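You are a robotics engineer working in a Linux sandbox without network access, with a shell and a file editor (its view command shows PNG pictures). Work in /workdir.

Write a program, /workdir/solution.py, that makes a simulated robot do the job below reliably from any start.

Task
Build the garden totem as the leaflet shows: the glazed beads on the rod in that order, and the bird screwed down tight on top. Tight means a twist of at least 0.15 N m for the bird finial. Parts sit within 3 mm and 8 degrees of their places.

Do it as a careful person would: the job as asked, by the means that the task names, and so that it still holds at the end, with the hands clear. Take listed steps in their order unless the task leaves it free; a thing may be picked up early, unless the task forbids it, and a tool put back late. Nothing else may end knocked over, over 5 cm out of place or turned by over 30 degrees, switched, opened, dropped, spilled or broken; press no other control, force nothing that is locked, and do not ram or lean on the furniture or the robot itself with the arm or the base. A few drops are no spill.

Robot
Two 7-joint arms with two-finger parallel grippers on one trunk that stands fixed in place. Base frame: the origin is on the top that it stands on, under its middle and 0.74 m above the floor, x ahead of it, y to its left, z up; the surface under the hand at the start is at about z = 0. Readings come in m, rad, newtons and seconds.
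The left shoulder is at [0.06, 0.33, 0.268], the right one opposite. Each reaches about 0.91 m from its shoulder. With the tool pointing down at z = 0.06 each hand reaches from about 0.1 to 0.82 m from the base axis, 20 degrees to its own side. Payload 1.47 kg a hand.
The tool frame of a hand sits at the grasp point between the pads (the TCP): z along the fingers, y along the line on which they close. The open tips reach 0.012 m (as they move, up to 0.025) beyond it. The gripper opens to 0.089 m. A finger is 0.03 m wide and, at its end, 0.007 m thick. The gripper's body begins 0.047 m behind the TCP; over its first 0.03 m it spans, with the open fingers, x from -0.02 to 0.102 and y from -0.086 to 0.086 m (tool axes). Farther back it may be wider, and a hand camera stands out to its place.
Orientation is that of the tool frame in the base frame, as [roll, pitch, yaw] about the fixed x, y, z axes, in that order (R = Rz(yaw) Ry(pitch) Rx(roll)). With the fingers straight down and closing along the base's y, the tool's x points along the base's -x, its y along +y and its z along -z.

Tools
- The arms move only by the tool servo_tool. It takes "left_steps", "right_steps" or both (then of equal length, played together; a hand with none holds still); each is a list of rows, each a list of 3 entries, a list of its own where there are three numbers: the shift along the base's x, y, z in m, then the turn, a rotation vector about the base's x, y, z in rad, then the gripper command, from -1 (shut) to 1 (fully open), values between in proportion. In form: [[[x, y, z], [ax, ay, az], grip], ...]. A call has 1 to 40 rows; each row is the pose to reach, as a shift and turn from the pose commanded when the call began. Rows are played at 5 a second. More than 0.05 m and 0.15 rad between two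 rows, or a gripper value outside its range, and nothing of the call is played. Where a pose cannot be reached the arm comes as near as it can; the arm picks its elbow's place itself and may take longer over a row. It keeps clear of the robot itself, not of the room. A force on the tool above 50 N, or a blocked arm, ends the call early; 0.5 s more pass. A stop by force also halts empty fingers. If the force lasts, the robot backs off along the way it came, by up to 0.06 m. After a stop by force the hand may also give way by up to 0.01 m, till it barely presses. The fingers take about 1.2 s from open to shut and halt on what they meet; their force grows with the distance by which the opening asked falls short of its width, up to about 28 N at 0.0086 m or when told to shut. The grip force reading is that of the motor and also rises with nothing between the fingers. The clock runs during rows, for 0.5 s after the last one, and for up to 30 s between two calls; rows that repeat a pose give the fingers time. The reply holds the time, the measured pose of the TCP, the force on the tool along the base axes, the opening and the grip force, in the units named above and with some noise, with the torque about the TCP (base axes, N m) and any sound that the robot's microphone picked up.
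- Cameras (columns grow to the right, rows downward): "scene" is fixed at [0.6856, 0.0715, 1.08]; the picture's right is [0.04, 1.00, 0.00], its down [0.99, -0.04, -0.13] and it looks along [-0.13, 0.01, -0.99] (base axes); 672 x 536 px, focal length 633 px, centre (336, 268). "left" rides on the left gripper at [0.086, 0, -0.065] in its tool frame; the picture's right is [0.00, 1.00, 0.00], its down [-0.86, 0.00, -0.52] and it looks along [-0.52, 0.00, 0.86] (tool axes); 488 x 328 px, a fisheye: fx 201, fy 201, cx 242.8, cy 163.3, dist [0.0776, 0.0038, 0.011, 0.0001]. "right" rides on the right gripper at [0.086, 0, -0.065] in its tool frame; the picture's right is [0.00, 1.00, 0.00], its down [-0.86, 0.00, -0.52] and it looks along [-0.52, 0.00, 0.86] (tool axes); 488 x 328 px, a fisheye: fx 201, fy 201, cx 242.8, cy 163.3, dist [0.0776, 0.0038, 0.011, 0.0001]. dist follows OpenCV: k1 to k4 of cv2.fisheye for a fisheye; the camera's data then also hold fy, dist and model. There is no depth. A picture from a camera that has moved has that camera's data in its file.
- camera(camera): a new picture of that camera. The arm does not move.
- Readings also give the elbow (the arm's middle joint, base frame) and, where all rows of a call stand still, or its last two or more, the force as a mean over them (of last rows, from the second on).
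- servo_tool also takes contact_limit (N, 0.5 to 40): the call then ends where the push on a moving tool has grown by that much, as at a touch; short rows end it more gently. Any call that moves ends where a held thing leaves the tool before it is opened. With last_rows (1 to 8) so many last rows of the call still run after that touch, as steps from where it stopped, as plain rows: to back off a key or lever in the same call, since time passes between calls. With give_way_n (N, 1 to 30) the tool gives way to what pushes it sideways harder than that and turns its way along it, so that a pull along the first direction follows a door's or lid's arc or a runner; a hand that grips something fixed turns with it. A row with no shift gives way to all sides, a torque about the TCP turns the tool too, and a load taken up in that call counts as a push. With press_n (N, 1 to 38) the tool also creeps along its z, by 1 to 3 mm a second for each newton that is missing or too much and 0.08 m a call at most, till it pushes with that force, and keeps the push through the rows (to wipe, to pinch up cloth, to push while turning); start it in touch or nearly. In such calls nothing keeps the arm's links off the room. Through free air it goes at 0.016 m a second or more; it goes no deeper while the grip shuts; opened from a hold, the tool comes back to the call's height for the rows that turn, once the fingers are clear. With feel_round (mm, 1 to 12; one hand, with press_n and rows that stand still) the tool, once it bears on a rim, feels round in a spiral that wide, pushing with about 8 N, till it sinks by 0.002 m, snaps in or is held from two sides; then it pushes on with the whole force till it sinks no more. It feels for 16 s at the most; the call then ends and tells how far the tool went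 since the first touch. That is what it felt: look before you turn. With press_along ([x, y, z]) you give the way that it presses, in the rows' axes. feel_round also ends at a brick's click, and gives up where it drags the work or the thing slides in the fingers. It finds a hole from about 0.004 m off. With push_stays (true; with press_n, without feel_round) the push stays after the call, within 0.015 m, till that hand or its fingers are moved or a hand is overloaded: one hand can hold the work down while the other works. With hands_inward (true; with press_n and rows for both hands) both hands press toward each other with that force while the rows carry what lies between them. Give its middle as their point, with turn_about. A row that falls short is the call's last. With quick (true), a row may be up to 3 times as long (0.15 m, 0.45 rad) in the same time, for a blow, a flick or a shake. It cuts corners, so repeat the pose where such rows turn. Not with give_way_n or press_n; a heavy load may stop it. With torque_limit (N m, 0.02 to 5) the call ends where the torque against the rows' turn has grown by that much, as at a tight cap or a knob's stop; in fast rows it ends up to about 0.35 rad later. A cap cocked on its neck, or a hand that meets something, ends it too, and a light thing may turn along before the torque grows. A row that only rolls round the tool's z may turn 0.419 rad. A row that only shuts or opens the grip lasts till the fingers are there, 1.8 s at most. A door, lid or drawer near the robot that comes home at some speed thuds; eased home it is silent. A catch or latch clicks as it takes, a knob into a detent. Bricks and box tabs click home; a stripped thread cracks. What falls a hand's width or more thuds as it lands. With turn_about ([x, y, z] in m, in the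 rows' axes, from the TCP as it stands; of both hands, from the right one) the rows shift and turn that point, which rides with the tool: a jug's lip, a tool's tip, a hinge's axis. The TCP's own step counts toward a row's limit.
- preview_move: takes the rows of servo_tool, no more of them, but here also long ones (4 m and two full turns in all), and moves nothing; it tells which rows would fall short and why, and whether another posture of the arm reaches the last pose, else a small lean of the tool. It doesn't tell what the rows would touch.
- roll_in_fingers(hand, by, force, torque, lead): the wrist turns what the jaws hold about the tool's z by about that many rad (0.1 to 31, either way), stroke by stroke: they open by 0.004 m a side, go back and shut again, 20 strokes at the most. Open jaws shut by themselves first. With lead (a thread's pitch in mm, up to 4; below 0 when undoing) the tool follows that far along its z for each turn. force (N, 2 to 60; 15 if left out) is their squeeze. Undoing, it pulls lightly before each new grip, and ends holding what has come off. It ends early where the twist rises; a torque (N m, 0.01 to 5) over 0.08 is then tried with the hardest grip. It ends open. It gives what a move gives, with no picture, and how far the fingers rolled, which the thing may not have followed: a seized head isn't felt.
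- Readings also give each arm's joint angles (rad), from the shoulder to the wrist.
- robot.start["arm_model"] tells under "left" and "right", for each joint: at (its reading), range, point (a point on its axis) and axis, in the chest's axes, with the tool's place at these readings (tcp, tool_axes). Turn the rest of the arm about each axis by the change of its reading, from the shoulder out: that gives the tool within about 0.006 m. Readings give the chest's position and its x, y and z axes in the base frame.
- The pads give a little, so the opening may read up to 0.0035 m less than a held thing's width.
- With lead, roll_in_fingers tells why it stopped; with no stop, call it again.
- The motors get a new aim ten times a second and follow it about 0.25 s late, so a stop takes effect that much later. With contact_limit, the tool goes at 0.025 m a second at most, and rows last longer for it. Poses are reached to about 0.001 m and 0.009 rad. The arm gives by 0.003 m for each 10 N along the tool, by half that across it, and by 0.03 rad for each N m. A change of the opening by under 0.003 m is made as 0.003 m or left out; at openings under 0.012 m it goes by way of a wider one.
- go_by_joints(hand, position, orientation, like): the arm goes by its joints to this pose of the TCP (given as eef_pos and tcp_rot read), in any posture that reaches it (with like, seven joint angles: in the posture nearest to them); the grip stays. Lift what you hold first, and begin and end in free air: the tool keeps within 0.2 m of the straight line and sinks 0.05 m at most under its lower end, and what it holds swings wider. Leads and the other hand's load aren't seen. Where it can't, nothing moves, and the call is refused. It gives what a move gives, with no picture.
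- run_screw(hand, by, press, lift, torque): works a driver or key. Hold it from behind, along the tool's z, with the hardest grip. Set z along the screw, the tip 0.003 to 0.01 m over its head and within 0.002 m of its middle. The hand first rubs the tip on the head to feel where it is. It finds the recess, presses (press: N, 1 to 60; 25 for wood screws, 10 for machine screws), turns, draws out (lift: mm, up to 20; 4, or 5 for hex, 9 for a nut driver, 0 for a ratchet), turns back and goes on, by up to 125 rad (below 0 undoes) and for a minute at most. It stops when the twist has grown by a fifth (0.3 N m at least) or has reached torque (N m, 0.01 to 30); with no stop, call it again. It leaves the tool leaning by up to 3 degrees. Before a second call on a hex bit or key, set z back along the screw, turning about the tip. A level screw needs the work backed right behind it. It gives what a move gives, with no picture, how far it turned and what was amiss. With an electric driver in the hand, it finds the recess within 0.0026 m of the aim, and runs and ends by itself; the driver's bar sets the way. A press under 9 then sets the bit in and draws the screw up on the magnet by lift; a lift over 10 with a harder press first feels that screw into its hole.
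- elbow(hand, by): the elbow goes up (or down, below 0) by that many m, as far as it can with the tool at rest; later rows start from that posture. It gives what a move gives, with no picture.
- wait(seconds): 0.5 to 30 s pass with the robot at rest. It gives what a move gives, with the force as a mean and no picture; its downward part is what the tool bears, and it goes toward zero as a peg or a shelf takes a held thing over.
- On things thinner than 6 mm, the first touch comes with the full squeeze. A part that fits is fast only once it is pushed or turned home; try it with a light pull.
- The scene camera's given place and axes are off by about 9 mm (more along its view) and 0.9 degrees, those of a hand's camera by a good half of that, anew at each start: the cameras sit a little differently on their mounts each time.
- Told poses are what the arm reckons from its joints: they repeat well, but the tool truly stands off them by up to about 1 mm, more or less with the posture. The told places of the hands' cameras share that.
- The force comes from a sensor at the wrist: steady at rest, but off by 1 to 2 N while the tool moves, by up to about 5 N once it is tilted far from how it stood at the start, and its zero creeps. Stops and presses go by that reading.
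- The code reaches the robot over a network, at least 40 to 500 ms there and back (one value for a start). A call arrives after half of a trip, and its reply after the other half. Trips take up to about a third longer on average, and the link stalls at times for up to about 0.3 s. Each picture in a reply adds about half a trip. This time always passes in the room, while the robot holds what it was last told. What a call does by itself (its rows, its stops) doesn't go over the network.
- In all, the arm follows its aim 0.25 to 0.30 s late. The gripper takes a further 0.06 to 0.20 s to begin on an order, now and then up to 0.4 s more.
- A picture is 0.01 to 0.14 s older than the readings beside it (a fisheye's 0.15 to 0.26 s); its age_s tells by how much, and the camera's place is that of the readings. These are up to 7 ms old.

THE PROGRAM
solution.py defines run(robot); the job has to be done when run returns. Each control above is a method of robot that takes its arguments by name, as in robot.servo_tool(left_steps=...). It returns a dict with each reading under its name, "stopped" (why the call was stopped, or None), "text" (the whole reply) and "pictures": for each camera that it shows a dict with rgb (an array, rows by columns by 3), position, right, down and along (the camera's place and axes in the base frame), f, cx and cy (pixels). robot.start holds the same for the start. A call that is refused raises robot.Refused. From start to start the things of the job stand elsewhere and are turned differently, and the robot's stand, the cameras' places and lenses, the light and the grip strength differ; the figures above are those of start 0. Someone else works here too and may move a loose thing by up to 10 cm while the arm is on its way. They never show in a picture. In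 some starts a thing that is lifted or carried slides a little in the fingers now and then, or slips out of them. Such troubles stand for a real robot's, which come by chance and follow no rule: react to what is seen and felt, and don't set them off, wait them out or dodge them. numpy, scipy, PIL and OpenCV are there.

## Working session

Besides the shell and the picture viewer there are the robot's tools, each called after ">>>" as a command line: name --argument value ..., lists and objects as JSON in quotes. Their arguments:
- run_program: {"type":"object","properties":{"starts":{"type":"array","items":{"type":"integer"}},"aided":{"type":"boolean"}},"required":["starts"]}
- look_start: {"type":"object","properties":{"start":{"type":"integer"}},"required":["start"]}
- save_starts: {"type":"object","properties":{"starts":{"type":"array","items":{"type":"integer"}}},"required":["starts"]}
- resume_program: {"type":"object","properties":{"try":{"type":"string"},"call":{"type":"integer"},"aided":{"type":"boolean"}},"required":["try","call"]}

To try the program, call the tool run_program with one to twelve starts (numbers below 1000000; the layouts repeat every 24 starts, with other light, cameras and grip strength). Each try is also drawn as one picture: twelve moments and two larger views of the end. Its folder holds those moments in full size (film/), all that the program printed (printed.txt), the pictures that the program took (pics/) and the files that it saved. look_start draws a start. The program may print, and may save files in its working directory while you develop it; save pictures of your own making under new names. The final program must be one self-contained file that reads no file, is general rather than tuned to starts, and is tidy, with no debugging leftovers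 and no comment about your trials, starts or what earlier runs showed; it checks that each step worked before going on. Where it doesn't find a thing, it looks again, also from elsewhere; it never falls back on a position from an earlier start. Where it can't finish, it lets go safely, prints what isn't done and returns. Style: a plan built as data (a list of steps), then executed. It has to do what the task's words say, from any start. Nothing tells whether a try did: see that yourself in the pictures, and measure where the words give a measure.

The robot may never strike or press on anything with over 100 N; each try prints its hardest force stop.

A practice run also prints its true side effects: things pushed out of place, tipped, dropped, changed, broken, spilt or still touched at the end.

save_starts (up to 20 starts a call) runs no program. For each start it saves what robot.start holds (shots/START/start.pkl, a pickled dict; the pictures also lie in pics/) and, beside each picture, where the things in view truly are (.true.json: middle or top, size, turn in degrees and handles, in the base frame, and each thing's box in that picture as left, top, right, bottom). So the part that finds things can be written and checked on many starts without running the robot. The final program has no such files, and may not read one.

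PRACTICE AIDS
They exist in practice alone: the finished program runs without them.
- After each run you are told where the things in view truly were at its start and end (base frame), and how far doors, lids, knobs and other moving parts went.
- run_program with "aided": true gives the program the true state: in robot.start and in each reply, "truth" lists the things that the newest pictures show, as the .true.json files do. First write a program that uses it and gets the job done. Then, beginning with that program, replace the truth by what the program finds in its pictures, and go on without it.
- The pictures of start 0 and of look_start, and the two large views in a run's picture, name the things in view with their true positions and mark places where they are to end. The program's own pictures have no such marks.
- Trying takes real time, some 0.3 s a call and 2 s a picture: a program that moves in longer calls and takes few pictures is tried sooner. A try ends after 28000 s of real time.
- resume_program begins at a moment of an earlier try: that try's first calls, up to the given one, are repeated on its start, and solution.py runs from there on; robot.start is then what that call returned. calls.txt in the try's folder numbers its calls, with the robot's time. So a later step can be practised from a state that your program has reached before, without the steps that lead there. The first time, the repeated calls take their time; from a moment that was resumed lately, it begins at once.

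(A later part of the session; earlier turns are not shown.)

```bash
cd /workdir && cat src/10_geometry.py src/20_things.py src/30_vision.py
```

```text
from contextlib import suppress

import cv2
import numpy as np
from scipy.ndimage import map_coordinates
from scipy.sparse.csgraph import dijkstra
from scipy.spatial.transform import Rotation

UP = np.array([0.0, 0.0, 1.0])
MM = 0.001


class Trouble(Exception):
    """An attempt did not work; the step may be tried again."""


class OutOfReach(Trouble):
    """An arm has no posture or no clear way for what is asked; nothing has moved."""


# ---------------------------------------------------------------- geometry

def unit(v):
    v = np.asarray(v, float)
    return v / np.maximum(np.linalg.norm(v, axis=-1, keepdims=True), 1e-12)


def turn(vector):
    return Rotation.from_rotvec(vector).as_matrix()


def turn_vector(matrix):
    return Rotation.from_matrix(matrix).as_rotvec()


def roll_pitch_yaw(R):
    yaw = np.arctan2(R[1, 0], R[0, 0])
    rest = turn(-yaw * UP) @ R
    return np.array([np.arctan2(-rest[1, 2], rest[1, 1]), np.arctan2(-rest[2, 0], rest[0, 0]), yaw])


def angle_between(a, b):
    return float(np.arccos(np.clip(unit(a) @ unit(b), -1, 1)))


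def swing(a, b):
    """The shortest turn that takes direction a to direction b."""
    axis = np.cross(a, b)
    if np.linalg.norm(axis) < 1e-9:
        axis = np.cross(a, [0.36, 0.48, 0.8])
    return turn(unit(axis) * angle_between(a, b))


def grid(xs, ys, zs):
    return np.stack(np.meshgrid(xs, ys, zs), -1).reshape(-1, 3)


def spread_directions(count):
    """Directions spread evenly over the sphere."""
    z = 1 - 2 * (np.arange(count) + 0.5) / count
    angle = np.arange(count) * np.pi * (3 - np.sqrt(5))
    return np.c_[np.sqrt(1 - z * z) * np.cos(angle), np.sqrt(1 - z * z) * np.sin(angle), z]


def leaning(heading, lean):
    """Tool axes with the fingers leaning toward a heading; the camera is on the low side for lean > 0."""
    z = np.array([np.sin(lean) * np.cos(heading), np.sin(lean) * np.sin(heading), -np.cos(lean)])
    y = np.array([-np.sin(heading), np.cos(heading), 0.0])
    return np.column_stack([np.cross(y, z), y, z])


class Pose:
    """A place p with axes R."""

    def __init__(self, p, R=np.eye(3)):
        self.p, self.R = np.array(p, float), np.array(R, float)

    def __matmul__(self, other):
        return Pose(self.p + self.R @ other.p, self.R @ other.R)

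    def inverse(self):
        return Pose(-self.R.T @ self.p, self.R.T)

    def shifted(self, by):
        return Pose(self.p + by, self.R)

    def backed(self, distance):
        return self.shifted(-distance * self.axis)

    def outward(self, points):
        return np.asarray(points) @ self.R.T + self.p

    def inward(self, points):
        return (np.asarray(points) - self.p) @ self.R

    def toward(self, other, share):
        return Pose(self.p + share * (other.p - self.p), turn(share * turn_vector(other.R @ self.R.T)) @ self.R)

    @property
    def axis(self):
        return self.R[:, 2]

    @property
    def tilt(self):
        return angle_between(self.axis, UP)


# ---------------------------------------------------------------- the things of the job

class Turned:
    """A convex solid of revolution about z, from (height, radius) pairs in mm."""

    def __init__(self, rings):
        self.z, self.r = np.array(rings, float).T * MM
        angle = np.linspace(0, 2 * np.pi, 48, endpoint=False)
        self.points = np.vstack([np.c_[r * np.cos(angle), r * np.sin(angle), np.full(48, z)]
                                 for z, r in zip(self.z, self.r)])

    def reach(self, directions):
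        sideways = np.hypot(directions[:, 0], directions[:, 1])
        return (np.outer(directions[:, 2], self.z) + np.outer(sideways, self.r)).max(1)

    def gap(self, points):
        sideways, z = np.hypot(points[..., 0], points[..., 1]), points[..., 2]
        gap = np.maximum(self.z[0] - z, z - self.z[-1])
        for z0, r0, (out, up) in zip(self.z, self.r, unit(np.c_[np.diff(self.z), -np.diff(self.r)])):
            gap = np.maximum(gap, out * (sideways - r0) + up * (z - z0))
        return gap


class Ellipsoid:
    """An ellipsoid in the xz plane: middle and half axes in mm, nose-up pitch in degrees."""

    def __init__(self, x, z, pitch, half_axes):
        self.middle = np.array([x, 0, z]) * MM
        self.axes = turn([0, -np.radians(pitch), 0]) @ np.diag(half_axes) * MM
        self.points = self.middle + spread_directions(400) @ self.axes.T

    def reach(self, directions):
        return directions @ self.middle + np.linalg.norm(directions @ self.axes, axis=1)

    def gap(self, points):
        local, half_axes = points - self.middle, np.linalg.norm(self.axes, axis=0)
        return np.maximum((np.linalg.norm(local @ np.linalg.inv(self.axes).T, axis=-1) - 1) * half_axes.min(),
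                          np.linalg.norm(local, axis=-1) - half_axes.max())


class Shape:
    """A thing as convex solids, its glaze (an OpenCV hue band and least saturation) and the height it is widest at."""

    def __init__(self, solids, glaze, waist=0.0):
        self.solids, self.glaze, self.waist = solids, glaze, waist
        self.points = np.vstack([solid.points for solid in solids])
        self.height = np.ptp(self.points[:, 2])
        self.radius = np.hypot(self.points[:, 0], self.points[:, 1]).max()
        self.bound = np.linalg.norm(self.points, axis=1).max()

    def depth(self, R):
        """How far the shape reaches below its middle when it is turned by R."""
        return -(self.points @ R[2]).min()

    def gap(self, points):
        """At least how far points in the shape's own axes are from it."""
        gap = np.linalg.norm(points, axis=-1) - self.bound
        near = gap < 0.03
        gap[near] = np.maximum(gap[near], np.minimum.reduce([solid.gap(points[near]) for solid in self.solids]))
        return gap


def bead(upper_rings, glaze):
    """A bead that is the same either way up."""
    return Shape([Turned([(-z, r) for z, r in upper_rings[::-1]] + upper_rings)], glaze)


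SHAPES = {
    "drum": bead([(12, 27.8), (16, 26.6), (19, 24.4)], (100, 122, 70)),
    "disc": bead([(3, 29.1), (6, 28.4), (8, 26.3)], "grey"),
    "ball": bead([(4, 23.6), (10, 22.6), (15, 20.6), (18, 18.3), (20, 15)], (5, 14, 160)),
    "fluted": bead([(4, 27.5), (7, 26.5), (9, 24.3)], (30, 70, 65)),
    "cone": Shape([Turned([(-16.5, 23.3), (-14, 24.8), (-10, 25), (-4, 23.2), (5, 18.7), (16.5, 12.1)])],
                  (172, 4, 130), waist=-0.0105),
    "barrel": bead([(3, 17.7), (8, 17), (11, 15.7), (13, 13.5)], (17, 30, 165)),
    "lozenge": bead([(2, 25.3), (9, 20), (17, 11.6)], (126, 155, 70)),
    "bird": Shape([Turned([(-27, 13.6), (-25.5, 14.6), (-14.2, 14.6), (-12.7, 13.6)]),
                   Ellipsoid(-0.1, 1.2, 12.7, [23.7, 13, 13.9]),
                   Ellipsoid(15.7, 17.7, 0, [9.05, 9.05, 9.05]),
                   Ellipsoid(-24, 5, -29.2, [11.5, 6.6, 3.2])], (74, 98, 70)),
}
FOOT = Shape([Turned([(12, 73.9), (37, 73.9), (39, 72.7)])], "grey")
BENCH = np.array([[-0.63, -0.645], [0.63, 0.185]])      # corners in the board's axes; furniture stands behind it
BOARD = np.array([0.31, 0.14, 0.012])                   # half length, half width, height
FOOT_RADIUS, FOOT_RIM, FOOT_TOP = 0.075, 0.042, 0.044   # the beads rest on a washer
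ROD_RADIUS, ROD_TOP = 0.004, 0.228
LEAFLET = np.array([0.21, 0.0965, 0.265])               # half width, half depth, height; it faces its own +y
PARTS_TOP = 0.055                                       # loose parts lie below this height


# ---------------------------------------------------------------- pictures

class Camera:
    """One of the robot's cameras, with its offset from the told place as far as that is known."""

    def __init__(self, robot, name):
        self.robot, self.name, self.mount = robot, name, Pose([0, 0, 0])
        self.foot = None        # where the foot stands by this camera's pictures

    def view(self):
        return View(self.robot.camera(camera=self.name)["pictures"][self.name], self)


class View:
    """One picture, with masks for the kinds of surface in it."""

    def __init__(self, picture, camera):
        self.rgb = np.ascontiguousarray(picture["rgb"])
        axes = np.column_stack([picture["right"], picture["down"], picture["along"]])
        self.told = Pose(picture["position"], Rotation.from_matrix(axes).as_matrix())
        self.camera = camera
        self.focal = np.array([picture["f"], picture.get("fy", picture["f"])])
        self.centre = np.array([picture["cx"], picture["cy"]])
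        self.fisheye = picture.get("model") == "fisheye"
        self.angles = np.linspace(0, 1.5, 1500)
        self.radii = (self.angles * np.polyval(np.r_[picture["dist"][::-1], 1], self.angles ** 2)
                      if self.fisheye else np.tan(self.angles))
        smooth = cv2.GaussianBlur(self.rgb, (0, 0), 0.7)
        self.hsv = cv2.cvtColor(smooth, cv2.COLOR_RGB2HSV)
        logs = np.log(smooth.astype(np.float32) + 1)
        light, warmth = logs[..., 1], logs[..., 0] - logs[..., 2]
        plain = np.abs(light - (logs[..., 0] + logs[..., 2]) / 2) < 0.11
        brown = plain & (warmth > 0.33) & (warmth < 0.85) & (self.hsv[..., 2] > 60)
        warmth -= np.percentile(warmth[brown], 75) - 0.04 if brown.sum() > 500 else 0.5
        bench = plain & (np.abs(warmth) < 0.14) & (self.hsv[..., 2] > 40)
        light = light - (np.percentile(light[bench], 92) if bench.sum() > 500 else 5.2)
        grey = plain & (warmth < -0.14) & (warmth > -0.7) & (self.hsv[..., 2] > 48)
        self.masks = {"bench": bench, "wood": bench & (light > -0.42), "board": bench & (light <= -0.42),
                      "grey": grey, "white": grey & (light > -0.38), "stone": grey & (light < -0.2)}

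    @property
    def pose(self):
        return self.told @ self.camera.mount

    def rays(self, pixels):
        """Directions of pixels in the camera's own axes."""
        flat = (pixels - self.centre) / self.focal
        angle = np.interp(np.linalg.norm(flat, axis=-1, keepdims=True), self.radii, self.angles)
        return np.concatenate([unit(flat) * np.sin(angle), np.cos(angle)], -1)

    def pixels_of_rays(self, rays):
        angle = np.arctan2(np.linalg.norm(rays[..., :2], axis=-1, keepdims=True), rays[..., 2:])
        return self.centre + self.focal * unit(rays[..., :2]) * np.interp(angle, self.angles, self.radii)

    def pixels(self, points):
        return self.pixels_of_rays(self.pose.inward(points))

    def on_level(self, pixels, z):
        """Where the pixels' rays meet the height z."""
        pose = self.pose
        rays = self.rays(pixels) @ pose.R.T
        return pose.p + rays * (z - pose.p[2]) / np.minimum(rays[..., 2:], -1e-3)

    def shows(self, pixels, border=4):
        """Which pixels lie in the picture, off the lens's dark rim and the gripper's body."""
        height, width = self.rgb.shape[:2]
        inside = ((pixels > border) & (pixels < [width - 1 - border, height - 1 - border])).all(-1)
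        if self.fisheye:
            inside &= (np.linalg.norm(pixels - self.centre, axis=-1) < 0.46 * width) & (pixels[..., 1] < 0.89 * height)
        return inside

    def sample(self, image, pixels, order=1):
        return map_coordinates(image, [pixels[..., 1], pixels[..., 0]], order=order, mode="nearest", output=float)

    def mask(self, glaze):
        """Pixels of a named kind of surface, or of a hue band with a least saturation."""
        if glaze not in self.masks:
            hue, saturation, value = np.moveaxis(self.hsv, -1, 0)
            low, high, least = glaze
            self.masks[glaze] = ((hue.astype(int) - low) % 180 <= (high - low) % 180) & (saturation > least) & (value > 30)
        return self.masks[glaze].view(np.uint8)

    def finds(self, glaze, points):
        """Which points lie on pixels of a glaze."""
        pixels = self.pixels(points)
        shown = self.shows(pixels)
        at = np.rint(pixels * shown[..., None]).astype(int)
        return shown & (self.mask(glaze)[at[..., 1], at[..., 0]] > 0)


# ---------------------------------------------------------------- fitting a shape's outline

def outline(view, shape, pose, spacing=2.5):
    """The shape's outline in a view: rays and outward normals in camera axes, and the solid that each touches."""
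    local = view.pose.inverse() @ pose
    frame = swing(UP, unit(local.p))
    hulls = []
    for solid in shape.solids:
        points = local.outward(solid.points) @ frame
        flat = (points[:, :2] / np.maximum(points[:, 2:], 1e-3)).astype(np.float32)
        corners = cv2.convexHull(flat)[:, 0].astype(float)
        sides = np.roll(corners, -1, 0) - corners
        hulls.append((corners, sides, unit(sides[:, ::-1] * [1, -1])))
    rays, normals, owners = [], [], []
    for k, (corners, sides, outward) in enumerate(hulls):
        way = np.r_[0, np.cumsum(np.linalg.norm(sides, axis=1))]
        count = int(np.clip(way[-1] * view.focal[0] / spacing, 16, 120))
        at = (np.arange(count) + 0.5) * way[-1] / count
        side = np.searchsorted(way, at) - 1
        flat = corners[side] + unit(sides[side]) * (at - way[side])[:, None]
        free = np.ones(count, bool)
        for j, (other, _, facing) in enumerate(hulls):
            if j != k:
                free &= ((flat[:, None] - other) * facing).sum(-1).max(1) > 1.5 / view.focal[0]
        flat, facing = flat[free], outward[side][free]
        rays.append(unit(np.c_[flat, np.ones(len(flat))]) @ frame.T)
        normals.append(unit(np.c_[facing, -(facing * flat).sum(1)]) @ frame.T)
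        owners.append(np.full(len(flat), k))
    return np.vstack(rays), np.vstack(normals), np.concatenate(owners)


class Edges:
    """The edge found in a view along a shape's expected outline, as planes through the camera."""

    def __init__(self, view, shape, pose, search):
        rays, normals, owners = outline(view, shape, pose)
        pixels = view.pixels_of_rays(rays)
        across = unit(view.pixels_of_rays(rays + 1e-3 * normals) - pixels)
        offsets = np.arange(-search - 2.5, search + 2.6, 0.5)
        glazed = view.sample(view.mask(shape.glaze), pixels[:, None] + across[:, None] * offsets[:, None])
        windows = np.lib.stride_tricks.sliding_window_view(glazed, 11, axis=1)
        step = windows[..., :5].mean(-1) - windows[..., 6:].mean(-1)
        best = np.argmax(step - 0.15 * (offsets[5:-5] / search) ** 2, axis=1)
        found = pixels + across * offsets[5:-5][best, None]
        fine = np.arange(-3, 3.01, 0.25)
        for _ in range(2):
            line = found[:, None] + across[:, None] * fine[:, None]
            colours = np.stack([view.sample(view.rgb[..., k], line) for k in range(3)], -1)
            outside = colours[:, -3:].mean(1)
            contrast = colours[:, :3].mean(1) - outside
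            share = ((colours - outside[:, None]) * contrast[:, None]).sum(-1) / ((contrast ** 2).sum(1) + 1)[:, None]
            found = found + across * np.clip(np.clip(share, 0, 1).sum(1) * 0.25 - 3.125, -1.2, 1.2)[:, None]
        visible = view.shows(pixels) & view.shows(found) & (outside.max(1) > 36)
        good = visible & (step[np.arange(len(best)), best] > 0.55) & (np.linalg.norm(contrast, axis=1) > 12)
        measured = view.rays(found[good])
        self.view, self.expected, self.visible = view, len(rays), int(visible.sum())
        self.normals = unit(normals[good] - measured * (normals[good] * measured).sum(1, keepdims=True))
        self.owners = owners[good]

    def misses(self, shape, pose, mount):
        """By how many pixels each found edge lies outside the shape."""
        camera = pose.inverse() @ self.view.told @ mount
        normals = self.normals @ camera.R.T
        reach = np.zeros(len(normals))
        for k, solid in enumerate(shape.solids):
            reach[self.owners == k] = solid.reach(normals[self.owners == k])
        return (normals @ camera.p - reach) * self.view.focal[0] / np.linalg.norm(camera.p)


def nudged(pose, change):
    """A pose shifted along and turned about its own axes."""
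    return pose @ Pose(change[:3], turn(change[3:]))


def least_change(misses, spreads, rounds=3, scale=0.5):
    """Robust least squares for a small change whose terms are expected to be about as large as `spreads`."""
    free = np.flatnonzero(spreads)
    change, basis = np.zeros(len(spreads)), np.diag(spreads)[free]
    for _ in range(rounds):
        now = misses(change)
        slopes = np.array([(misses(change + 1e-3 * b) - now) * 1e3 for b in basis])
        weighted = slopes / (1 + (now / scale) ** 2)
        step = np.linalg.solve(weighted @ slopes.T + np.eye(len(free)), weighted @ now + change[free] / spreads[free])
        change = change - step @ basis
    return change


class Fit:
    """A shape's pose, fitted to its outline in some views. `spreads` tells how free each term of the pose is."""

    def __init__(self, shape, pose, views, spreads, searches=(8, 4, 2.5)):
        self.shape, self.pose = shape, pose
        for search in searches:
            self.edges = [Edges(view, shape, self.pose, search) for view in views]
            self.pose = nudged(self.pose, least_change(lambda c: self.misses(nudged(self.pose, c)),
                                                       np.array(spreads), scale=search / 5))
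        agreed = np.array([(1 / (1 + (e.misses(shape, self.pose, e.view.camera.mount) / 0.8) ** 2)).sum()
                           for e in self.edges])
        expected = np.array([max(e.visible, 0.6 * e.expected, 1) for e in self.edges])
        self.quality, self.worst = agreed.sum() / expected.sum(), (agreed / expected).min()

    def misses(self, pose):
        return np.concatenate([e.misses(self.shape, pose, e.view.camera.mount) for e in self.edges])
```

```bash
cd /workdir && cat src/35_survey.py src/37_parts.py src/40_room.py src/50_chain.py; cat dev/devtools.py dev/tail_job.py dev/mk.sh dev/ed.py
```

```text
# ---------------------------------------------------------------- finding the board, the leaflet and the foot

def flat_pose(x, y, yaw):
    return Pose([x, y, 0], turn([0, 0, yaw]))


def rectangle_rim(middle, half_a, half_b):
    """Points round a rectangle, and the outward direction at each."""
    points, outward = [], []
    for out, along in ((half_a, half_b), (half_b, half_a)):
        share = np.linspace(-0.88, 0.88, int(np.linalg.norm(along) / 0.02))[:, None]
        for side in (-1, 1):
            points.append(middle + side * np.array(out) + share * along)
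            outward.append(np.tile(side * unit(out), (len(share), 1)))
    return np.vstack(points), np.vstack(outward)


CIRCLE = np.c_[np.cos(np.arange(24) * np.pi / 12), np.sin(np.arange(24) * np.pi / 12), np.zeros(24)]
RIMS = {   # rim points, outward directions, what lies inside the rim, what lies outside it
    "board": (*rectangle_rim(UP * BOARD[2], BOARD * [1, 0, 0], BOARD * [0, 1, 0]), "board", "wood"),
    "leaflet": (*rectangle_rim(UP * LEAFLET[2] / 2, LEAFLET * [1, 0, 0], LEAFLET * [0, -1, 0.5]), "white", "bench"),
    "foot": (CIRCLE * FOOT_RADIUS + UP * 0.03, CIRCLE, "stone", "board"),
}


def find_rim(name, views, about, spans, step, finest):
    """Search a grid of places round a pose, ever finer, for a thing's rim; gives its pose and the rim's share seen."""
    rim, outward, inner, outer = RIMS[name]
    arm = np.abs(rim[:, 0]).max()
    while True:
        steps = np.array([step, step, 1.5 * step / arm])
        counts = np.ceil(np.array(spans) / steps - 1e-6)
        places = grid(*[np.arange(-n, n + 1) * size for n, size in zip(counts, steps)])
        turns = about.R @ turn(places[:, 2:] * UP)
        middles = about.outward(places * [1, 1, 0])[:, None]
        inside, outside = (middles + (rim + side * max(0.8 * step, finest) * outward) @ turns.transpose(0, 2, 1)
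                           for side in (-1, 1))
        score = sum((view.finds(inner, inside) & view.finds(outer, outside)).mean(1) for view in views)
        best = places[np.argmax(score)]
        near = (np.abs(places - best) <= 2.1 * steps).all(1) & (score >= 0.95 * score.max())
        about = about @ flat_pose(*places[near].mean(0))
        if step < 0.6 * finest:
            return about, score.max()
        spans, step = 1.5 * steps * (counts > 0), step / 2


# ---------------------------------------------------------------- finding the parts in pictures

def sightings(view, name, room):
    """Patches with a part's glaze and about its size: where each lies, and how well it suits."""
    shape, eye = SHAPES[name], view.pose.p
    mask = view.mask("white" if shape.glaze == "grey" else shape.glaze)
    mask = cv2.morphologyEx(mask, cv2.MORPH_OPEN, np.ones((3, 3), np.uint8))
    found = []
    for contour in cv2.findContours(mask, cv2.RETR_LIST, cv2.CHAIN_APPROX_NONE)[0]:
        if len(contour) < 20 or cv2.contourArea(contour, oriented=True) > 0:
            continue
        rays = view.rays(contour[:, 0].astype(float))
        frame = swing(UP, rays.mean(0))
        rays = rays @ frame
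        flat = (rays[:, :2] / np.maximum(rays[:, 2:], 0.1)).astype(np.float32)
        middle, sides, _ = cv2.minAreaRect(flat)
        place = view.on_level(view.pixels_of_rays(frame @ np.r_[middle, 1]), 0.027)
        distance = np.linalg.norm(place - eye)
        length, width = (np.sort(sides)[::-1] + 1 / view.focal[0]) * distance
        fill = cv2.contourArea(flat) / max(sides[0] * sides[1], 1e-9)
        size = length / (shape.radius + shape.bound)
        if (0.65 < size < 1.35 and width > 0.45 * max(length, shape.height) and fill > 0.4
                and room.on_bench(place) and not room.hidden(eye, place)):
            found.append((place, fill * (1.2 - 2 * abs(size - 1)) / (0.5 + distance)))
    return found


def likely_places(name, views, room):
    """Where a part may lie by the views, the likeliest place first."""
    left, places = [s for view in views for s in sightings(view, name, room)], []
    while left:
        points, scores = (np.array(column) for column in zip(*left))
        near = np.linalg.norm(points[:, None] - points, axis=-1) < 0.035
        group = near[np.argmax(near @ scores)]
        places.append(np.average(points[group], axis=0, weights=scores[group] ** 3))
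        left = [sighting for sighting, taken in zip(left, group) if not taken]
    return places


def crossing(name, views, about, room):
    """Where the sight lines to a part cross, near an expected place."""
    weights, pulls = 0.003 * np.eye(3), 0.003 * about
    for view in views:
        places = [place for place, _ in sightings(view, name, room) if np.linalg.norm(place - about) < 0.04]
        if places:
            line = unit(places[0] - view.pose.p)
            across = np.eye(3) - np.outer(line, line)
            weights, pulls = weights + across, pulls + across @ places[0]
    return np.linalg.solve(weights, pulls)


def resting_turns(name):
    """The ways a part may have come to rest, roughly."""
    headings = turn(np.arange(12)[:, None] * np.pi / 6 * UP)
    if name == "bird":
        return [heading @ turn([roll, 0, 0]) for heading in headings for roll in (-np.pi / 2, 0, np.pi / 2)]
    turns = [np.eye(3)] + list(headings[::2] @ turn([0.4, 0, 0]))
    if name == "cone":
        return turns + list(headings @ turn([2.0, 0, 0])) + [turn([np.pi, 0, 0])]
    return turns + list(headings[:6] @ turn([np.pi / 2, 0, 0]))


def standing_fit(name, views, place, room, searches=(8, 4, 2.5)):
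    """The fit of a bead that stands on the table or the board."""
    shape = SHAPES[name]
    level = room.support(place, 0.0) + shape.height / 2
    return Fit(shape, Pose([*place[:2], level]), views, [0.01, 0.01, 0.0005, 0, 0, 0], searches)


def resting_fit(name, views, about, room):
    """The best fit of a loose part near a place, however it lies."""
    shape, place = SHAPES[name], crossing(name, views, about, room)
    spreads = [0.01, 0.01, 0.01, 0.3, 0.3, 0.3 if name == "bird" else 0]
    rough = [Fit(shape, Pose(place, R), views, spreads, (9, 5)) for R in resting_turns(name)]
    rough.sort(key=lambda fit: -fit.quality)
    best = max((Fit(shape, fit.pose, views, spreads, (5, 3, 2.5)) for fit in rough[:3]), key=lambda fit: fit.quality)
    if name != "bird":
        standing = standing_fit(name, views, best.pose.p, room)
        level_ground = room.support(best.pose.p, shape.radius) is not None
        if standing.quality > (0.85 if level_ground and abs(best.pose.axis[2]) > 0.8 else 0.97) * best.quality:
            return standing
    return best


def fit_mount(camera, views, marks, searches):
    """Fit a camera's mount together with the places of marks (shape and pose pairs); gives the marks anew."""
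    def changed(change):
        shifts = np.c_[change[6:].reshape(-1, 2), np.zeros(len(marks))]
        return nudged(camera.mount, change[:6]), [(s, pose.shifted(by)) for (s, pose), by in zip(marks, shifts)]

    def misses(change):
        mount, moved = changed(change)
        drift = np.r_[mount.p, turn_vector(mount.R)] / spreads[:6]
        return np.concatenate([0.3 * drift] + [e.misses(*mark, mount) for mark, row in zip(moved, edges) for e in row])

    spreads = np.array([0.005, 0.005, 0.008, 0.01, 0.01, 0.01] + [0.01] * 2 * len(marks))
    for search in searches:
        edges = [[Edges(view, shape, pose, search) for view in views] for shape, pose in marks]
        edges = [[e for e in row if len(e.normals) > 0.3 * e.expected] for row in edges]
        camera.mount, marks = changed(least_change(misses, spreads, scale=search / 5))
    return marks


# ---------------------------------------------------------------- what is where

def cylinder_gap(points, radius, low, high):
    """Distance from points to a cylinder about the z axis; negative inside."""
    side = np.hypot(points[..., 0], points[..., 1]) - radius
    end = np.maximum(low - points[..., 2], points[..., 2] - high)
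    return np.hypot(np.maximum(side, 0), np.maximum(end, 0)) + np.minimum(np.maximum(side, end), 0)


def box_gap(points, low, high):
    """Distance from points to a box along the axes; negative inside."""
    over = np.maximum(np.subtract(low, points), np.subtract(points, high))
    return np.linalg.norm(np.maximum(over, 0), axis=-1) + np.minimum(over.max(-1), 0)


class Room:
    """The places of all things. The board's y axis points to the bench's front edge."""

    def __init__(self):
        self.board = self.foot = self.leaflet = None
        self.back = -BENCH[0, 1]
        self.leaflet_doubt = 0.02
        self.loose = {}
        self.stack = []

    def seat(self, name):
        """Where the middle of a part sits on the rod."""
        below = self.stack[:self.stack.index(name)] if name in self.stack else self.stack
        return self.foot.p + UP * (FOOT_TOP + sum(SHAPES[n].height for n in below) + SHAPES[name].height / 2)

    def support(self, p, reach):
        """Height of the surface round a point, or None where the board's edge lies within reach of it."""
        outside = (np.abs(self.board.inward(p)[:2]) - BOARD[:2]).max()
        return None if abs(outside) < reach else 0.0 if outside > 0 else BOARD[2]

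    def on_bench(self, p):
        return box_gap(self.board.inward(p)[..., :2], *BENCH) < 0.02

    def ground_gap(self, points):
        """Distance to the table and the board."""
        half = BOARD + [3 * MM, 3 * MM, 0]
        return np.minimum(points[..., 2], box_gap(self.board.inward(points), -half, half))

    def totem_gap(self, points):
        local = points - self.foot.p
        gap = np.minimum(cylinder_gap(local, FOOT_RADIUS, 0, FOOT_RIM), cylinder_gap(local, ROD_RADIUS, 0, ROD_TOP))
        for name in self.stack:
            shape, local = SHAPES[name], points - self.seat(name)
            gap = np.minimum(gap, cylinder_gap(local, shape.radius, -0.03, 0.037) if name == "bird" else shape.gap(local))
        return gap

    def leaflet_gap(self, points):
        u, v, w = np.moveaxis(self.leaflet.inward(points), -1, 0)
        face = unit([LEAFLET[2], 2 * LEAFLET[1]])
        slope = np.maximum((v - LEAFLET[1]) * face[0] + w * face[1], 0)
        return np.maximum(box_gap(np.stack([u, v, w], -1), -LEAFLET, LEAFLET), slope)

    def furniture_gap(self, points):
        """Distance to the leaflet and to what stands behind the bench."""
        return np.minimum(self.leaflet_gap(points) - self.leaflet_doubt, self.board.inward(points)[..., 1] + self.back)

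    def parts_gap(self, points, skip=None):
        """Distance to the loose parts, less an allowance for how well they are known."""
        gap = np.ones(points.shape[:-1])
        for name, pose in self.loose.items():
            if name != skip:
                gap = np.minimum(gap, SHAPES[name].gap(pose.inward(points)) - 3 * MM)
        return gap

    def hidden(self, eyes, target, clearance=0.0):
        """From which places the leaflet or the totem is in the way of a look at the target."""
        line = target + np.linspace(0, 1, 60)[:, None] * (np.asarray(eyes)[..., None, :] - target)
        return np.minimum(self.leaflet_gap(line), self.totem_gap(line)).min(-1) <= clearance


# ---------------------------------------------------------------- arm kinematics

class Chain:
    """Kinematics of one arm from the robot's own description, for many postures at once."""

    SEEDS = np.array([[0.0, 0.2, 0.0, 1.7, 0.0, 1.2, 0.0],
                      [1.2, -0.6, -0.9, 2.0, -0.5, 1.5, 0.0],
                      [-1.2, -0.4, 1.0, 2.0, 0.4, 1.4, 0.0],
                      [-0.5, 0.7, 0.8, 1.5, -0.6, 1.3, 0.0],
                      [0.4, 0.6, -0.6, 1.5, 0.5, 1.3, 0.0]])

    def __init__(self, model, chest):
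        self.at = np.array(model["at"])
        self.low, self.high = np.array(model["range"]).T
        self.points = np.array(model["point"]) + chest
        self.axes = unit(model["axis"])
        self.ends = np.vstack([self.points[1:], np.array(model["tcp"]) + chest])
        self.tool = Rotation.from_matrix(np.array(model["tool_axes"]).T).as_matrix()
        self.skew = np.cross(np.eye(3)[None], self.axes[:, None])
        self.shoulder = self.points[0]
        self.wrist_sense = np.sign(self.axes[6] @ self.tool[:, 2])

    def forward(self, q):
        """Tool places, tool axes, joint points and joint axes for rows of joint angles."""
        change = (q - self.at)[:, :, None, None]
        R, p = np.broadcast_to(np.eye(3), (len(q), 3, 3)), np.broadcast_to(self.shoulder, (len(q), 3))
        points, axes = [], []
        for j, K in enumerate(self.skew):
            points.append(p)
            axes.append(R @ self.axes[j])
            R = R @ (np.eye(3) + np.sin(change[:, j]) * K + (1 - np.cos(change[:, j])) * (K @ K))
            p = p + R @ (self.ends[j] - self.points[j])
        return p, R @ self.tool, np.stack(points, 1), np.stack(axes, 1)

    def follow(self, q, p_goal, R_goal, rounds, turret=(-np.pi, np.pi)):
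        """Least joint motion from q to the goals, the first joint within `turret`; also tells which were reached."""
        q = q.copy()
        for k in range(rounds + 1):
            p, R, points, axes = self.forward(q)
            miss = np.hstack([p_goal - p, 0.3 * turn_vector(R_goal @ R.transpose(0, 2, 1))])
            if k == rounds:
                return q, np.linalg.norm(miss, axis=1) < 0.5 * MM
            J = np.concatenate([np.cross(axes, p[:, None] - points), 0.3 * axes], 2)
            J[(q[:, 0] <= turret[0]) | (q[:, 0] >= turret[1]), 0] = 0
            step = (J @ np.linalg.solve(J.transpose(0, 2, 1) @ J + 1e-4 * np.eye(6), miss[..., None]))[..., 0]
            q += step * np.minimum(1, 0.4 / np.maximum(np.abs(step).max(1, keepdims=True), 1e-9))
            q[:, :6] = np.clip(q[:, :6], self.low[:6], self.high[:6])
            q[:, 0] = np.clip(q[:, 0], *turret)

    def postures(self, poses, near, turret):
        """Several postures for each tool pose: the joint angles, and the number of the pose each belongs to."""
        p = np.array([pose.p for pose in poses])
        R = np.array([pose.R for pose in poses])
        reach = p - 0.25 * R[:, :, 2] - self.shoulder
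        q = np.tile(np.vstack([self.SEEDS, near]), (len(poses), 1, 1))
        q[:, :-1, 0] += (self.axes[0, 2] * np.arctan2(reach[:, 1], reach[:, 0]))[:, None]
        q[..., 2] += q[..., 0] - np.clip(q[..., 0], *turret)
        q[..., 0] = np.clip(q[..., 0], turret[0] + 0.05, turret[1] - 0.05)
        owner = np.repeat(np.arange(len(poses)), q.shape[1])
        q, p, R = q.reshape(-1, 7), p[owner], R[owner]
        _, now, _, axes = self.forward(q)
        q[:, 6] += np.arctan2((np.cross(now[:, :, 1], R[:, :, 1]) * axes[:, 6]).sum(1),
                              (now[:, :, 1] * R[:, :, 1]).sum(1))
        q, reached = self.follow(q, p, R, 16, turret)
        q[:, 6] = (q[:, 6] + np.pi) % (2 * np.pi) - np.pi
        return q[reached], owner[reached]

    def spare(self, q):
        """How far the joints are from the nearest end of their range."""
        return np.minimum(q - self.low, self.high - q).min(-1)


import pickle, time
TRUE_NAMES={'ribbed drum bead':'drum','disc bead':'disc','ball bead':'ball','fluted bead':'fluted','cone bead':'cone','barrel bead':'barrel','lozenge bead':'lozenge','bird finial':'bird','totem foot':'foot','totem ware board':'board','garden totem leaflet':'leaflet'}
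_LOG=open('log.txt','w'); _print=print
def vprint(*a): _print(*a,file=_LOG,flush=True)
def print(*a): _print(*a); vprint(*a)
np.set_printoptions(precision=4,suppress=True,linewidth=170)
class Spy:
    "wraps the robot, logs everything"
    def __init__(s,robot,verbose=True):
        s.r=robot; s.start=robot.start; s.Refused=robot.Refused; s.log=[]; s.truth={}; s.last=dict(robot.start); s.tag=''; s.n=0; s.verbose=verbose; s.calls=[]
        s.note(robot.start)
    def note(s,rep):
        s.fresh=bool(rep.get('truth'))
        for t in rep.get('truth') or []: s.truth[TRUE_NAMES.get(t['name'],t['name'])]=t
        s.last.update({k:v for k,v in rep.items() if k not in('pictures','truth','arm_model')})
        for c,p in rep.get('pictures',{}).items():
            s.log.append((s.tag,c,p,{k:v for k,v in s.last.items() if k not in('pictures','truth','arm_model')},dict(s.truth)))
            if s.verbose: vprint(f'   [{s.n}] pic {len(s.log)-1} {c} {s.tag}')
    def __getattr__(s,name):
        f=getattr(s.r,name)
        def g(**k):
            s.n+=1
            try: rep=f(**k)
            except s.r.Refused as e:
                vprint(f'## [{s.n}] {name} REFUSED {e}',k.get('like') and np.round(k['like'],2)); s.n-=1; raise
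            s.note(rep)
            h=k.get('hand') or ('left' if 'left_steps' in k else 'right' if 'right_steps' in k else None)
            s.calls.append((s.n,name,k,{a:b for a,b in rep.items() if a not in('pictures','truth')}))
            if h and s.verbose and h+'_eef_pos' in rep:
                extra=[l for l in rep['text'].split('\n') if not l.startswith(('t:','left_','right_','chest','left joints','right joints'))]
                vprint(f"   [{s.n}] {name[:5]} {h[0]} t={rep['t']} p={rep[h+'_eef_pos']} F={rep[h+'_contact_force']} T={rep[h+'_ft_torque']} gap={rep[h+'_finger_gap']} g={rep[h+'_grip_force']}",
                      np.round(rep[h+'_joint angles'],2) if name=='go_by_joints' else '', ('dq=%.2f'%np.abs(np.array(rep[h+'_joint angles'])-k['like']).max()) if 'like' in k else '', ' | '.join(extra))
            return rep
        return g
    def save(s):
        for e in s.log: e[2]['rgb']=np.asarray(e[2]['rgb'])
        pickle.dump((s.log,s.truth,s.calls,{k:v for k,v in s.start.items() if k!='pictures'}),open('log.pkl','wb'))
def true_room(T,room=None):
    room=room or Room()
    Z=lambda d:turn([0,0,np.radians(d)])
    room.board=Pose(T['board']['centre'][:2]+[0],Z(T['board']['yaw']))
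    room.foot=Pose(T['foot']['centre'][:2]+[0])
    room.leaflet=Pose(T['leaflet']['centre'][:2]+[0],Z(T['leaflet']['yaw']+180))
    for n in SHAPES:
        if n in T: room.loose[n]=Pose(T[n]['centre'])
    return room
def dev_arms(spy,room):
    rd=dict(spy.start); A={h:Arm(spy,h,room,rd) for h in('left','right')}
    A['left'].other=A['right']; A['right'].other=A['left']; return A
_run=run
def wrap(cls,name,after,tag=None):
    f=getattr(cls,name)
    def g(s,*a,**k):
        spy=s.robot
        if tag: old=spy.tag; spy.tag=tag(*a); vprint('>>',spy.tag,'t=%.0f'%spy.last['t'],'call',spy.n)
        pre=after(s,spy,a,None,True) if after else None
        try: r=f(s,*a,**k)
        finally:
            if tag: spy.tag=old
        if after: after(s,spy,a,r,False)
        return r
    setattr(cls,name,g)
def mm(v): return (np.asarray(v)*1e3).round(1)
def terr(spy,n,p): return mm(p-spy.truth[n]['centre']) if n in spy.truth else None
_fits=[]
_Fit=Fit
class Fit(_Fit):
    def __init__(s,*a,**k): _Fit.__init__(s,*a,**k); _fits.append(s); del _fits[:-3]
def a_foot(s,spy,a,r,pre):
    if not pre: vprint('## foot',r,a[0].camera.name,'q %.2f'%_fits[-1].quality,'err',terr(spy,'foot',_fits[-1].pose.p+.12*UP),'kept',terr(spy,'foot',s.room.foot.p+.12*UP))
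wrap(Scout,'sight_foot',a_foot)
def a_loc(s,spy,a,r,pre):
    if not pre: vprint('## locate',a[0],r.p,'err',terr(spy,a[0],r.p),'tilt %.0f'%np.degrees(r.tilt),spy.truth.get(a[0],{}).get('tilt'))
wrap(Scout,'locate',a_loc,lambda n:'locate '+n)
def a_rod(s,spy,a,r,pre):
    if not pre: vprint('## on_rod',a[0],len(a[1]),r and ('q %.2f'%r.quality,mm(r.pose.p-s.room.seat(a[0])),'true',terr(spy,a[0],s.room.seat(a[0]))))
wrap(Scout,'on_rod',a_rod)
def a_close(s,spy,a,r,pre):
    arm,n,g=a
    if pre: vprint('## grasp',n,arm.name,np.round(g.family,2) if not isinstance(g.family,tuple) or not isinstance(g.family[0],str) else g.family,'cost %.1f'%g.cost,'prefit q %.2f'%max(f.quality for f in _fits[-(3 if spy.tag.startswith('hand') else 1):]),terr(spy,n,g.part.p))
    else: vprint('## gap',n,mm(arm.gap-g.width),'miss',mm(arm.pose.p-g.tool.p))
wrap(Job,'close_on',a_close)
def a_survey(s,spy,a,r,pre):
    if not pre: vprint('## survey foot',[terr(spy,'foot',x.camera.foot.p+.12*UP) for x in s.arms])
wrap(Job,'survey',a_survey,lambda:'cal')
def a_set(s,spy,a,r,pre):
    if pre: s._n=spy.n
    else: vprint('## entered',a[0].load,'calls',spy.n-s._n,'off',mm((a[0].pose@a[0].held).p-s.room.foot.p)[:2])
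wrap(Job,'set_on_rod',a_set)
for n in('take','put_down','hand_over','set_on_rod','lower','tighten','steady_foot','grip_on_rod','run_down'):
    wrap(Job,n,None,lambda *a,n=n:n+' '+str(getattr(a[0],'load',None) or (a[1] if len(a)>1 else '')))
wrap(Job,'confirm',None,lambda n,*a:'confirm '+n)
_call=Arm.call
def call(s,tool,**k):
    r=_call(s,tool,**k); spy=s.robot
    if s.load and s.load in spy.truth and spy.fresh:
        P=s.pose@s.held; e=mm((spy.truth[s.load]['centre']-P.p)@s.pose.R); t=(spy.truth[s.load].get('tilt') or 0)-np.degrees(P.tilt)
        if np.linalg.norm(np.r_[e,t/2]-getattr(s,'_e',0))>2.2: vprint('## slid',s.load,spy.tag,'call',spy.n,e,'tilt %.0f'%t); s._e=np.r_[e,t/2]
    if not s.load: s._e=0
    return r
Arm.call=call
def run(robot):
    spy=Spy(robot)
    try: _run(spy)
    finally:
        print('t',spy.last['t'],'calls',spy.n,'pics',len(spy.log),'cpu %.0f'%time.process_time()); spy.save()
#!/bin/bash
# mk.sh tail...: build solution.py from src plus dev tails
cd /workdir; cat src/*.py "$@" > solution.py; python3 -m py_compile solution.py
def sub(path, old, new, count=1):
    s=open(path).read(); assert s.count(old)>=1,(path,old[:60]); open(path,'w').write(s.replace(old,new,count) if count else s.replace(old,new))
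def between(path,a,b,new):
    s=open(path).read(); i=s.index(a); j=s.index(b,i) if b else len(s); open(path,'w').write(s[:i]+new+s[j:])
GEO,TH,V,SV,P,RM,CH,A,S,G,J=['/workdir/src/%s.py'%n for n in '10_geometry 20_things 30_vision 35_survey 37_parts 40_room 50_chain 60_arm 70_scout 75_grasps 80_job'.split()]
```

```bash
cd /workdir && grep -E '^(##|>>|Trouble)' runs/019_start96/log.txt | cut -c1-170 | head -70; echo; grep -n 'lower ball' runs/019_start96/log.txt
```

```text
>> cal t=0 call 0
## survey foot [array([-0.4,  1.3,  0. ]), array([-1.4,  1.1,  0. ])]
>> locate drum t=68 call 46
## locate drum [0.6124 0.2437 0.027 ] err [-0.6  1.7  1. ] tilt 18 19
>> take drum t=84 call 54
## grasp drum left [20.   0.7] cost 1.1 prefit q 0.81 [-0.6  1.7  1. ]
## gap drum 1.0 miss [-0.5 -0.   0.2]
>> set_on_rod drum t=100 call 61
## slid drum set_on_rod drum call 62 [-1.5  0.2  1.9] tilt 2
## foot True left q 0.80 err [-0.7  2.2  0. ] kept [-0.5  1.7  0. ]
## entered drum calls 7 off [ 0.2 -0.4]
>> lower drum t=115 call 68
>> confirm drum t=139 call 81
## on_rod drum 1 ('q 0.75', array([-0.5, -1.4, -0.1]), 'true', array([-1.5,  1.7,  0. ]))
>> locate disc t=139 call 81
## locate disc [ 0.5299 -0.2531  0.0188] err [-2.1 -0.1 -1.2] tilt 6 0
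>> take disc t=148 call 88
## grasp disc right [22.   0.7] cost 3.3 prefit q 0.49 [-2.1 -0.1 -1.2]
## gap disc 1.5 miss [ 0.1 -0.3 -0. ]
## slid disc take disc call 95 [ 0.1 -0.1 -1.6] tilt -6
>> set_on_rod disc t=166 call 95
## slid disc set_on_rod disc call 96 [-0.1  0.  -0.8] tilt 6
## foot True right q 0.81 err [ 1.4 -1.8  0. ] kept [ 1.4 -1.8  0. ]
## entered disc calls 9 off [-1.4  1.8]
>> lower disc t=185 call 104
>> confirm disc t=206 call 115
## on_rod disc 1 ('q 0.86', array([0.5, 0.5, 0.7]), 'true', array([ 1.4, -1.8,  0. ]))
>> locate ball t=206 call 115
## locate ball [ 0.2798 -0.0779  0.0241] err [-0.2  2.1  1.1] tilt 86 97
>> take ball t=219 call 125
## grasp ball left [12.   -1.57] cost 4.5 prefit q 0.83 [-0.2  2.1  1.1]
## gap ball 1.6 miss [-0.1  0.3  1. ]
## slid ball take ball call 132 [-0.1  0.1  0.6] tilt 11
>> set_on_rod ball t=234 call 132
## slid ball set_on_rod ball call 133 [-0.2 -0.1  0.5] tilt 173
## foot False left q 0.38 err [0.2 1.2 0. ] kept [ 1.4 -1.8  0. ]
## slid ball set_on_rod ball call 136 [-0.1 -0.3  0.6] tilt -4
## foot True left q 0.52 err [-0.3  0.7  0. ] kept [-0.4  1.3  0. ]
## slid ball set_on_rod ball call 139 [-0.9 -0.4  1.3] tilt 173
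## foot True left q 0.42 err [0.3 0.9 0. ] kept [-0.1  1.1  0. ]
## slid ball set_on_rod ball call 144 [ 1.3 -0.6  0.4] tilt 173
## entered ball calls 20 off [2.2 0.4]
>> lower ball t=270 call 152
Trouble in the step 'put the ball bead on the rod': the ball sticks on the rod
>> put_down ball t=296 call 168
Trouble in the step 'put the ball bead on the rod': the left arm finds no clear way
>> put_down ball t=298 call 169
Trouble in the step 'put the ball bead on the rod': the left arm finds no clear way
>> put_down ball t=300 call 170
Trouble in the step 'put the ball bead on the rod': the left arm finds no clear way
>> put_down ball t=302 call 171
Trouble in the step 'put the ball bead on the rod': the left arm finds no clear way
>> put_down ball t=304 call 172
Trouble in the step 'put the ball bead on the rod': the left arm finds no clear way
>> put_down ball t=306 call 173
Trouble in the step 'put the ball bead on the rod': the left arm finds no clear way
>> put_down ball t=308 call 174
Trouble in the step 'put the ball bead on the rod': the left arm finds no clear way
>> put_down ball t=310 call 175
Trouble in the step 'put the ball bead on the rod': the left arm finds no clear way
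>> put_down ball t=313 call 176
Trouble in the step 'put the ball bead on the rod': the left arm finds no clear way
>> put_down ball t=315 call 177
Trouble in the step 'take the hands away': the left arm finds no clear way
>> put_down ball t=317 call 178
Trouble in the step 'take the hands away': the left arm finds no clear way
>> put_down ball t=319 call 179
Trouble in the step 'take the hands away': the left arm finds no clear way
>> put_down ball t=321 call 180
Trouble in the step 'take the hands away': the left arm finds no clear way

198:>> lower ball t=270 call 152
```

```bash
cd /workdir && grep -E '^(##|>>|Trouble)' runs/019_start103/log.txt | cut -c1-170 | sed -n '45,110p'
```

```text
## locate fluted [0.5509 0.0604 0.0211] err [ 0.9 -0.6  0.1] tilt 0 0
>> take fluted t=329 call 178
## grasp fluted left [ 2.   -0.79] cost 2.8 prefit q 0.50 [ 0.9 -0.6  0.1]
## gap fluted -0.2 miss [-0.1 -0.5  0.5]
>> set_on_rod fluted t=346 call 186
## foot True left q 0.63 err [ 0.6 -0.3  0. ] kept [ 0.9 -0.2  0. ]
## entered fluted calls 8 off [-0.3 -0.1]
>> lower fluted t=361 call 194
>> confirm fluted t=376 call 202
## on_rod fluted 1 ('q 0.49', array([ 0.7, -1. , -0.7]), 'true', array([0.9, 0.8, 0. ]))
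>> locate cone t=376 call 202
## locate cone [0.5806 0.3843 0.0287] err [ 0.6 -0.7 -0.3] tilt 0 0
>> take cone t=383 call 208
## grasp cone left [13.    0.58] cost 3.9 prefit q 0.83 [ 0.6 -0.7 -0.3]
## gap cone -0.0 miss [-0.2  0.3  0.2]
>> set_on_rod cone t=397 call 215
## foot True left q 0.66 err [ 0.4 -0.3  0. ] kept [ 0.7 -0.3  0. ]
## entered cone calls 7 off [-0.3 -0.1]
>> lower cone t=413 call 222
>> confirm cone t=427 call 230
## on_rod cone 1 ('q 0.86', array([-0.7, -1. , -0.4]), 'true', array([-0.3, -0.3, -0.5]))
>> locate barrel t=427 call 230
## locate barrel [ 0.5238 -0.25    0.0189] err [-0.2 -0.   1.9] tilt 99 97
>> take barrel t=439 call 238
## grasp barrel right [24.   -1.31] cost 0.3 prefit q 0.92 [-0.2 -0.   1.9]
## gap barrel 0.6 miss [-0.3 -0.4  0.1]
## slid barrel take barrel call 245 [ 0.6 -0.2  1.7] tilt 16
>> set_on_rod barrel t=455 call 245
## slid barrel set_on_rod barrel call 246 [-0.2  0.2  2. ] tilt 178
## foot False right q 0.10 err [ 1.9 -2.7  0. ] kept [ 0.7 -0.3  0. ]
## slid barrel set_on_rod barrel call 249 [-0.4  0.5  1.8] tilt 22
## foot False right q 0.36 err [4.6 0.2 0. ] kept [ 0.7 -0.3  0. ]
## foot False right q 0.35 err [5.8 0.7 0. ] kept [1.7 0.7 0. ]
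## foot True right q 0.52 err [ 0.7 -1.3  0. ] kept [ 1.1 -2.   0. ]
## slid barrel set_on_rod barrel call 255 [0.1 0.2 1.1] tilt 119
## slid barrel set_on_rod barrel call 256 [-0.8 -0.2  1. ] tilt 178
## foot False right q 0.10 err [ 2.  -2.8  0. ] kept [ 1.1 -2.   0. ]
## slid barrel set_on_rod barrel call 259 [0.5 0.1 0.5] tilt 22
## foot False right q 0.34 err [5.4 0.9 0. ] kept [ 1.1 -2.   0. ]
## foot False right q 0.34 err [5.7 1.  0. ] kept [1.2 1.4 0. ]
## foot True right q 0.48 err [ 0.6 -1.1  0. ] kept [ 0.9 -1.6  0. ]
## slid barrel set_on_rod barrel call 265 [-0.1  0.2  0.2] tilt 82
## slid barrel set_on_rod barrel call 266 [-0.3 -0.2  1.4] tilt 178
## foot False right q 0.11 err [ 2.  -2.9  0. ] kept [ 0.9 -1.6  0. ]
## slid barrel set_on_rod barrel call 269 [-0.5  0.3  0.3] tilt 22
## foot False right q 0.33 err [5.6 0.9 0. ] kept [ 0.9 -1.6  0. ]
## foot False right q 0.33 err [5.4 0.8 0. ] kept [-0.6  0.6  0. ]
## foot True right q 0.50 err [ 0.1 -1.2  0. ] kept [ 0.6 -1.5  0. ]
Trouble in the step 'put the barrel bead on the rod': the foot does not stay where it was seen
>> put_down barrel t=501 call 275
Trouble in the step 'put the barrel bead on the rod': the right arm finds no clear way
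>> put_down barrel t=504 call 276
Trouble in the step 'put the barrel bead on the rod': the right arm finds no clear way
>> put_down barrel t=506 call 277
Trouble in the step 'put the barrel bead on the rod': the right arm finds no clear way
>> put_down barrel t=508 call 278
Trouble in the step 'put the barrel bead on the rod': the right arm finds no clear way
>> put_down barrel t=510 call 279
Trouble in the step 'put the barrel bead on the rod': the right arm finds no clear way
>> put_down barrel t=512 call 280
Trouble in the step 'put the barrel bead on the rod': the right arm finds no clear way
>> put_down barrel t=515 call 281
Trouble in the step 'put the barrel bead on the rod': the right arm finds no clear way
>> put_down barrel t=517 call 282
Trouble in the step 'put the barrel bead on the rod': the right arm finds no clear way
>> put_down barrel t=519 call 283
```

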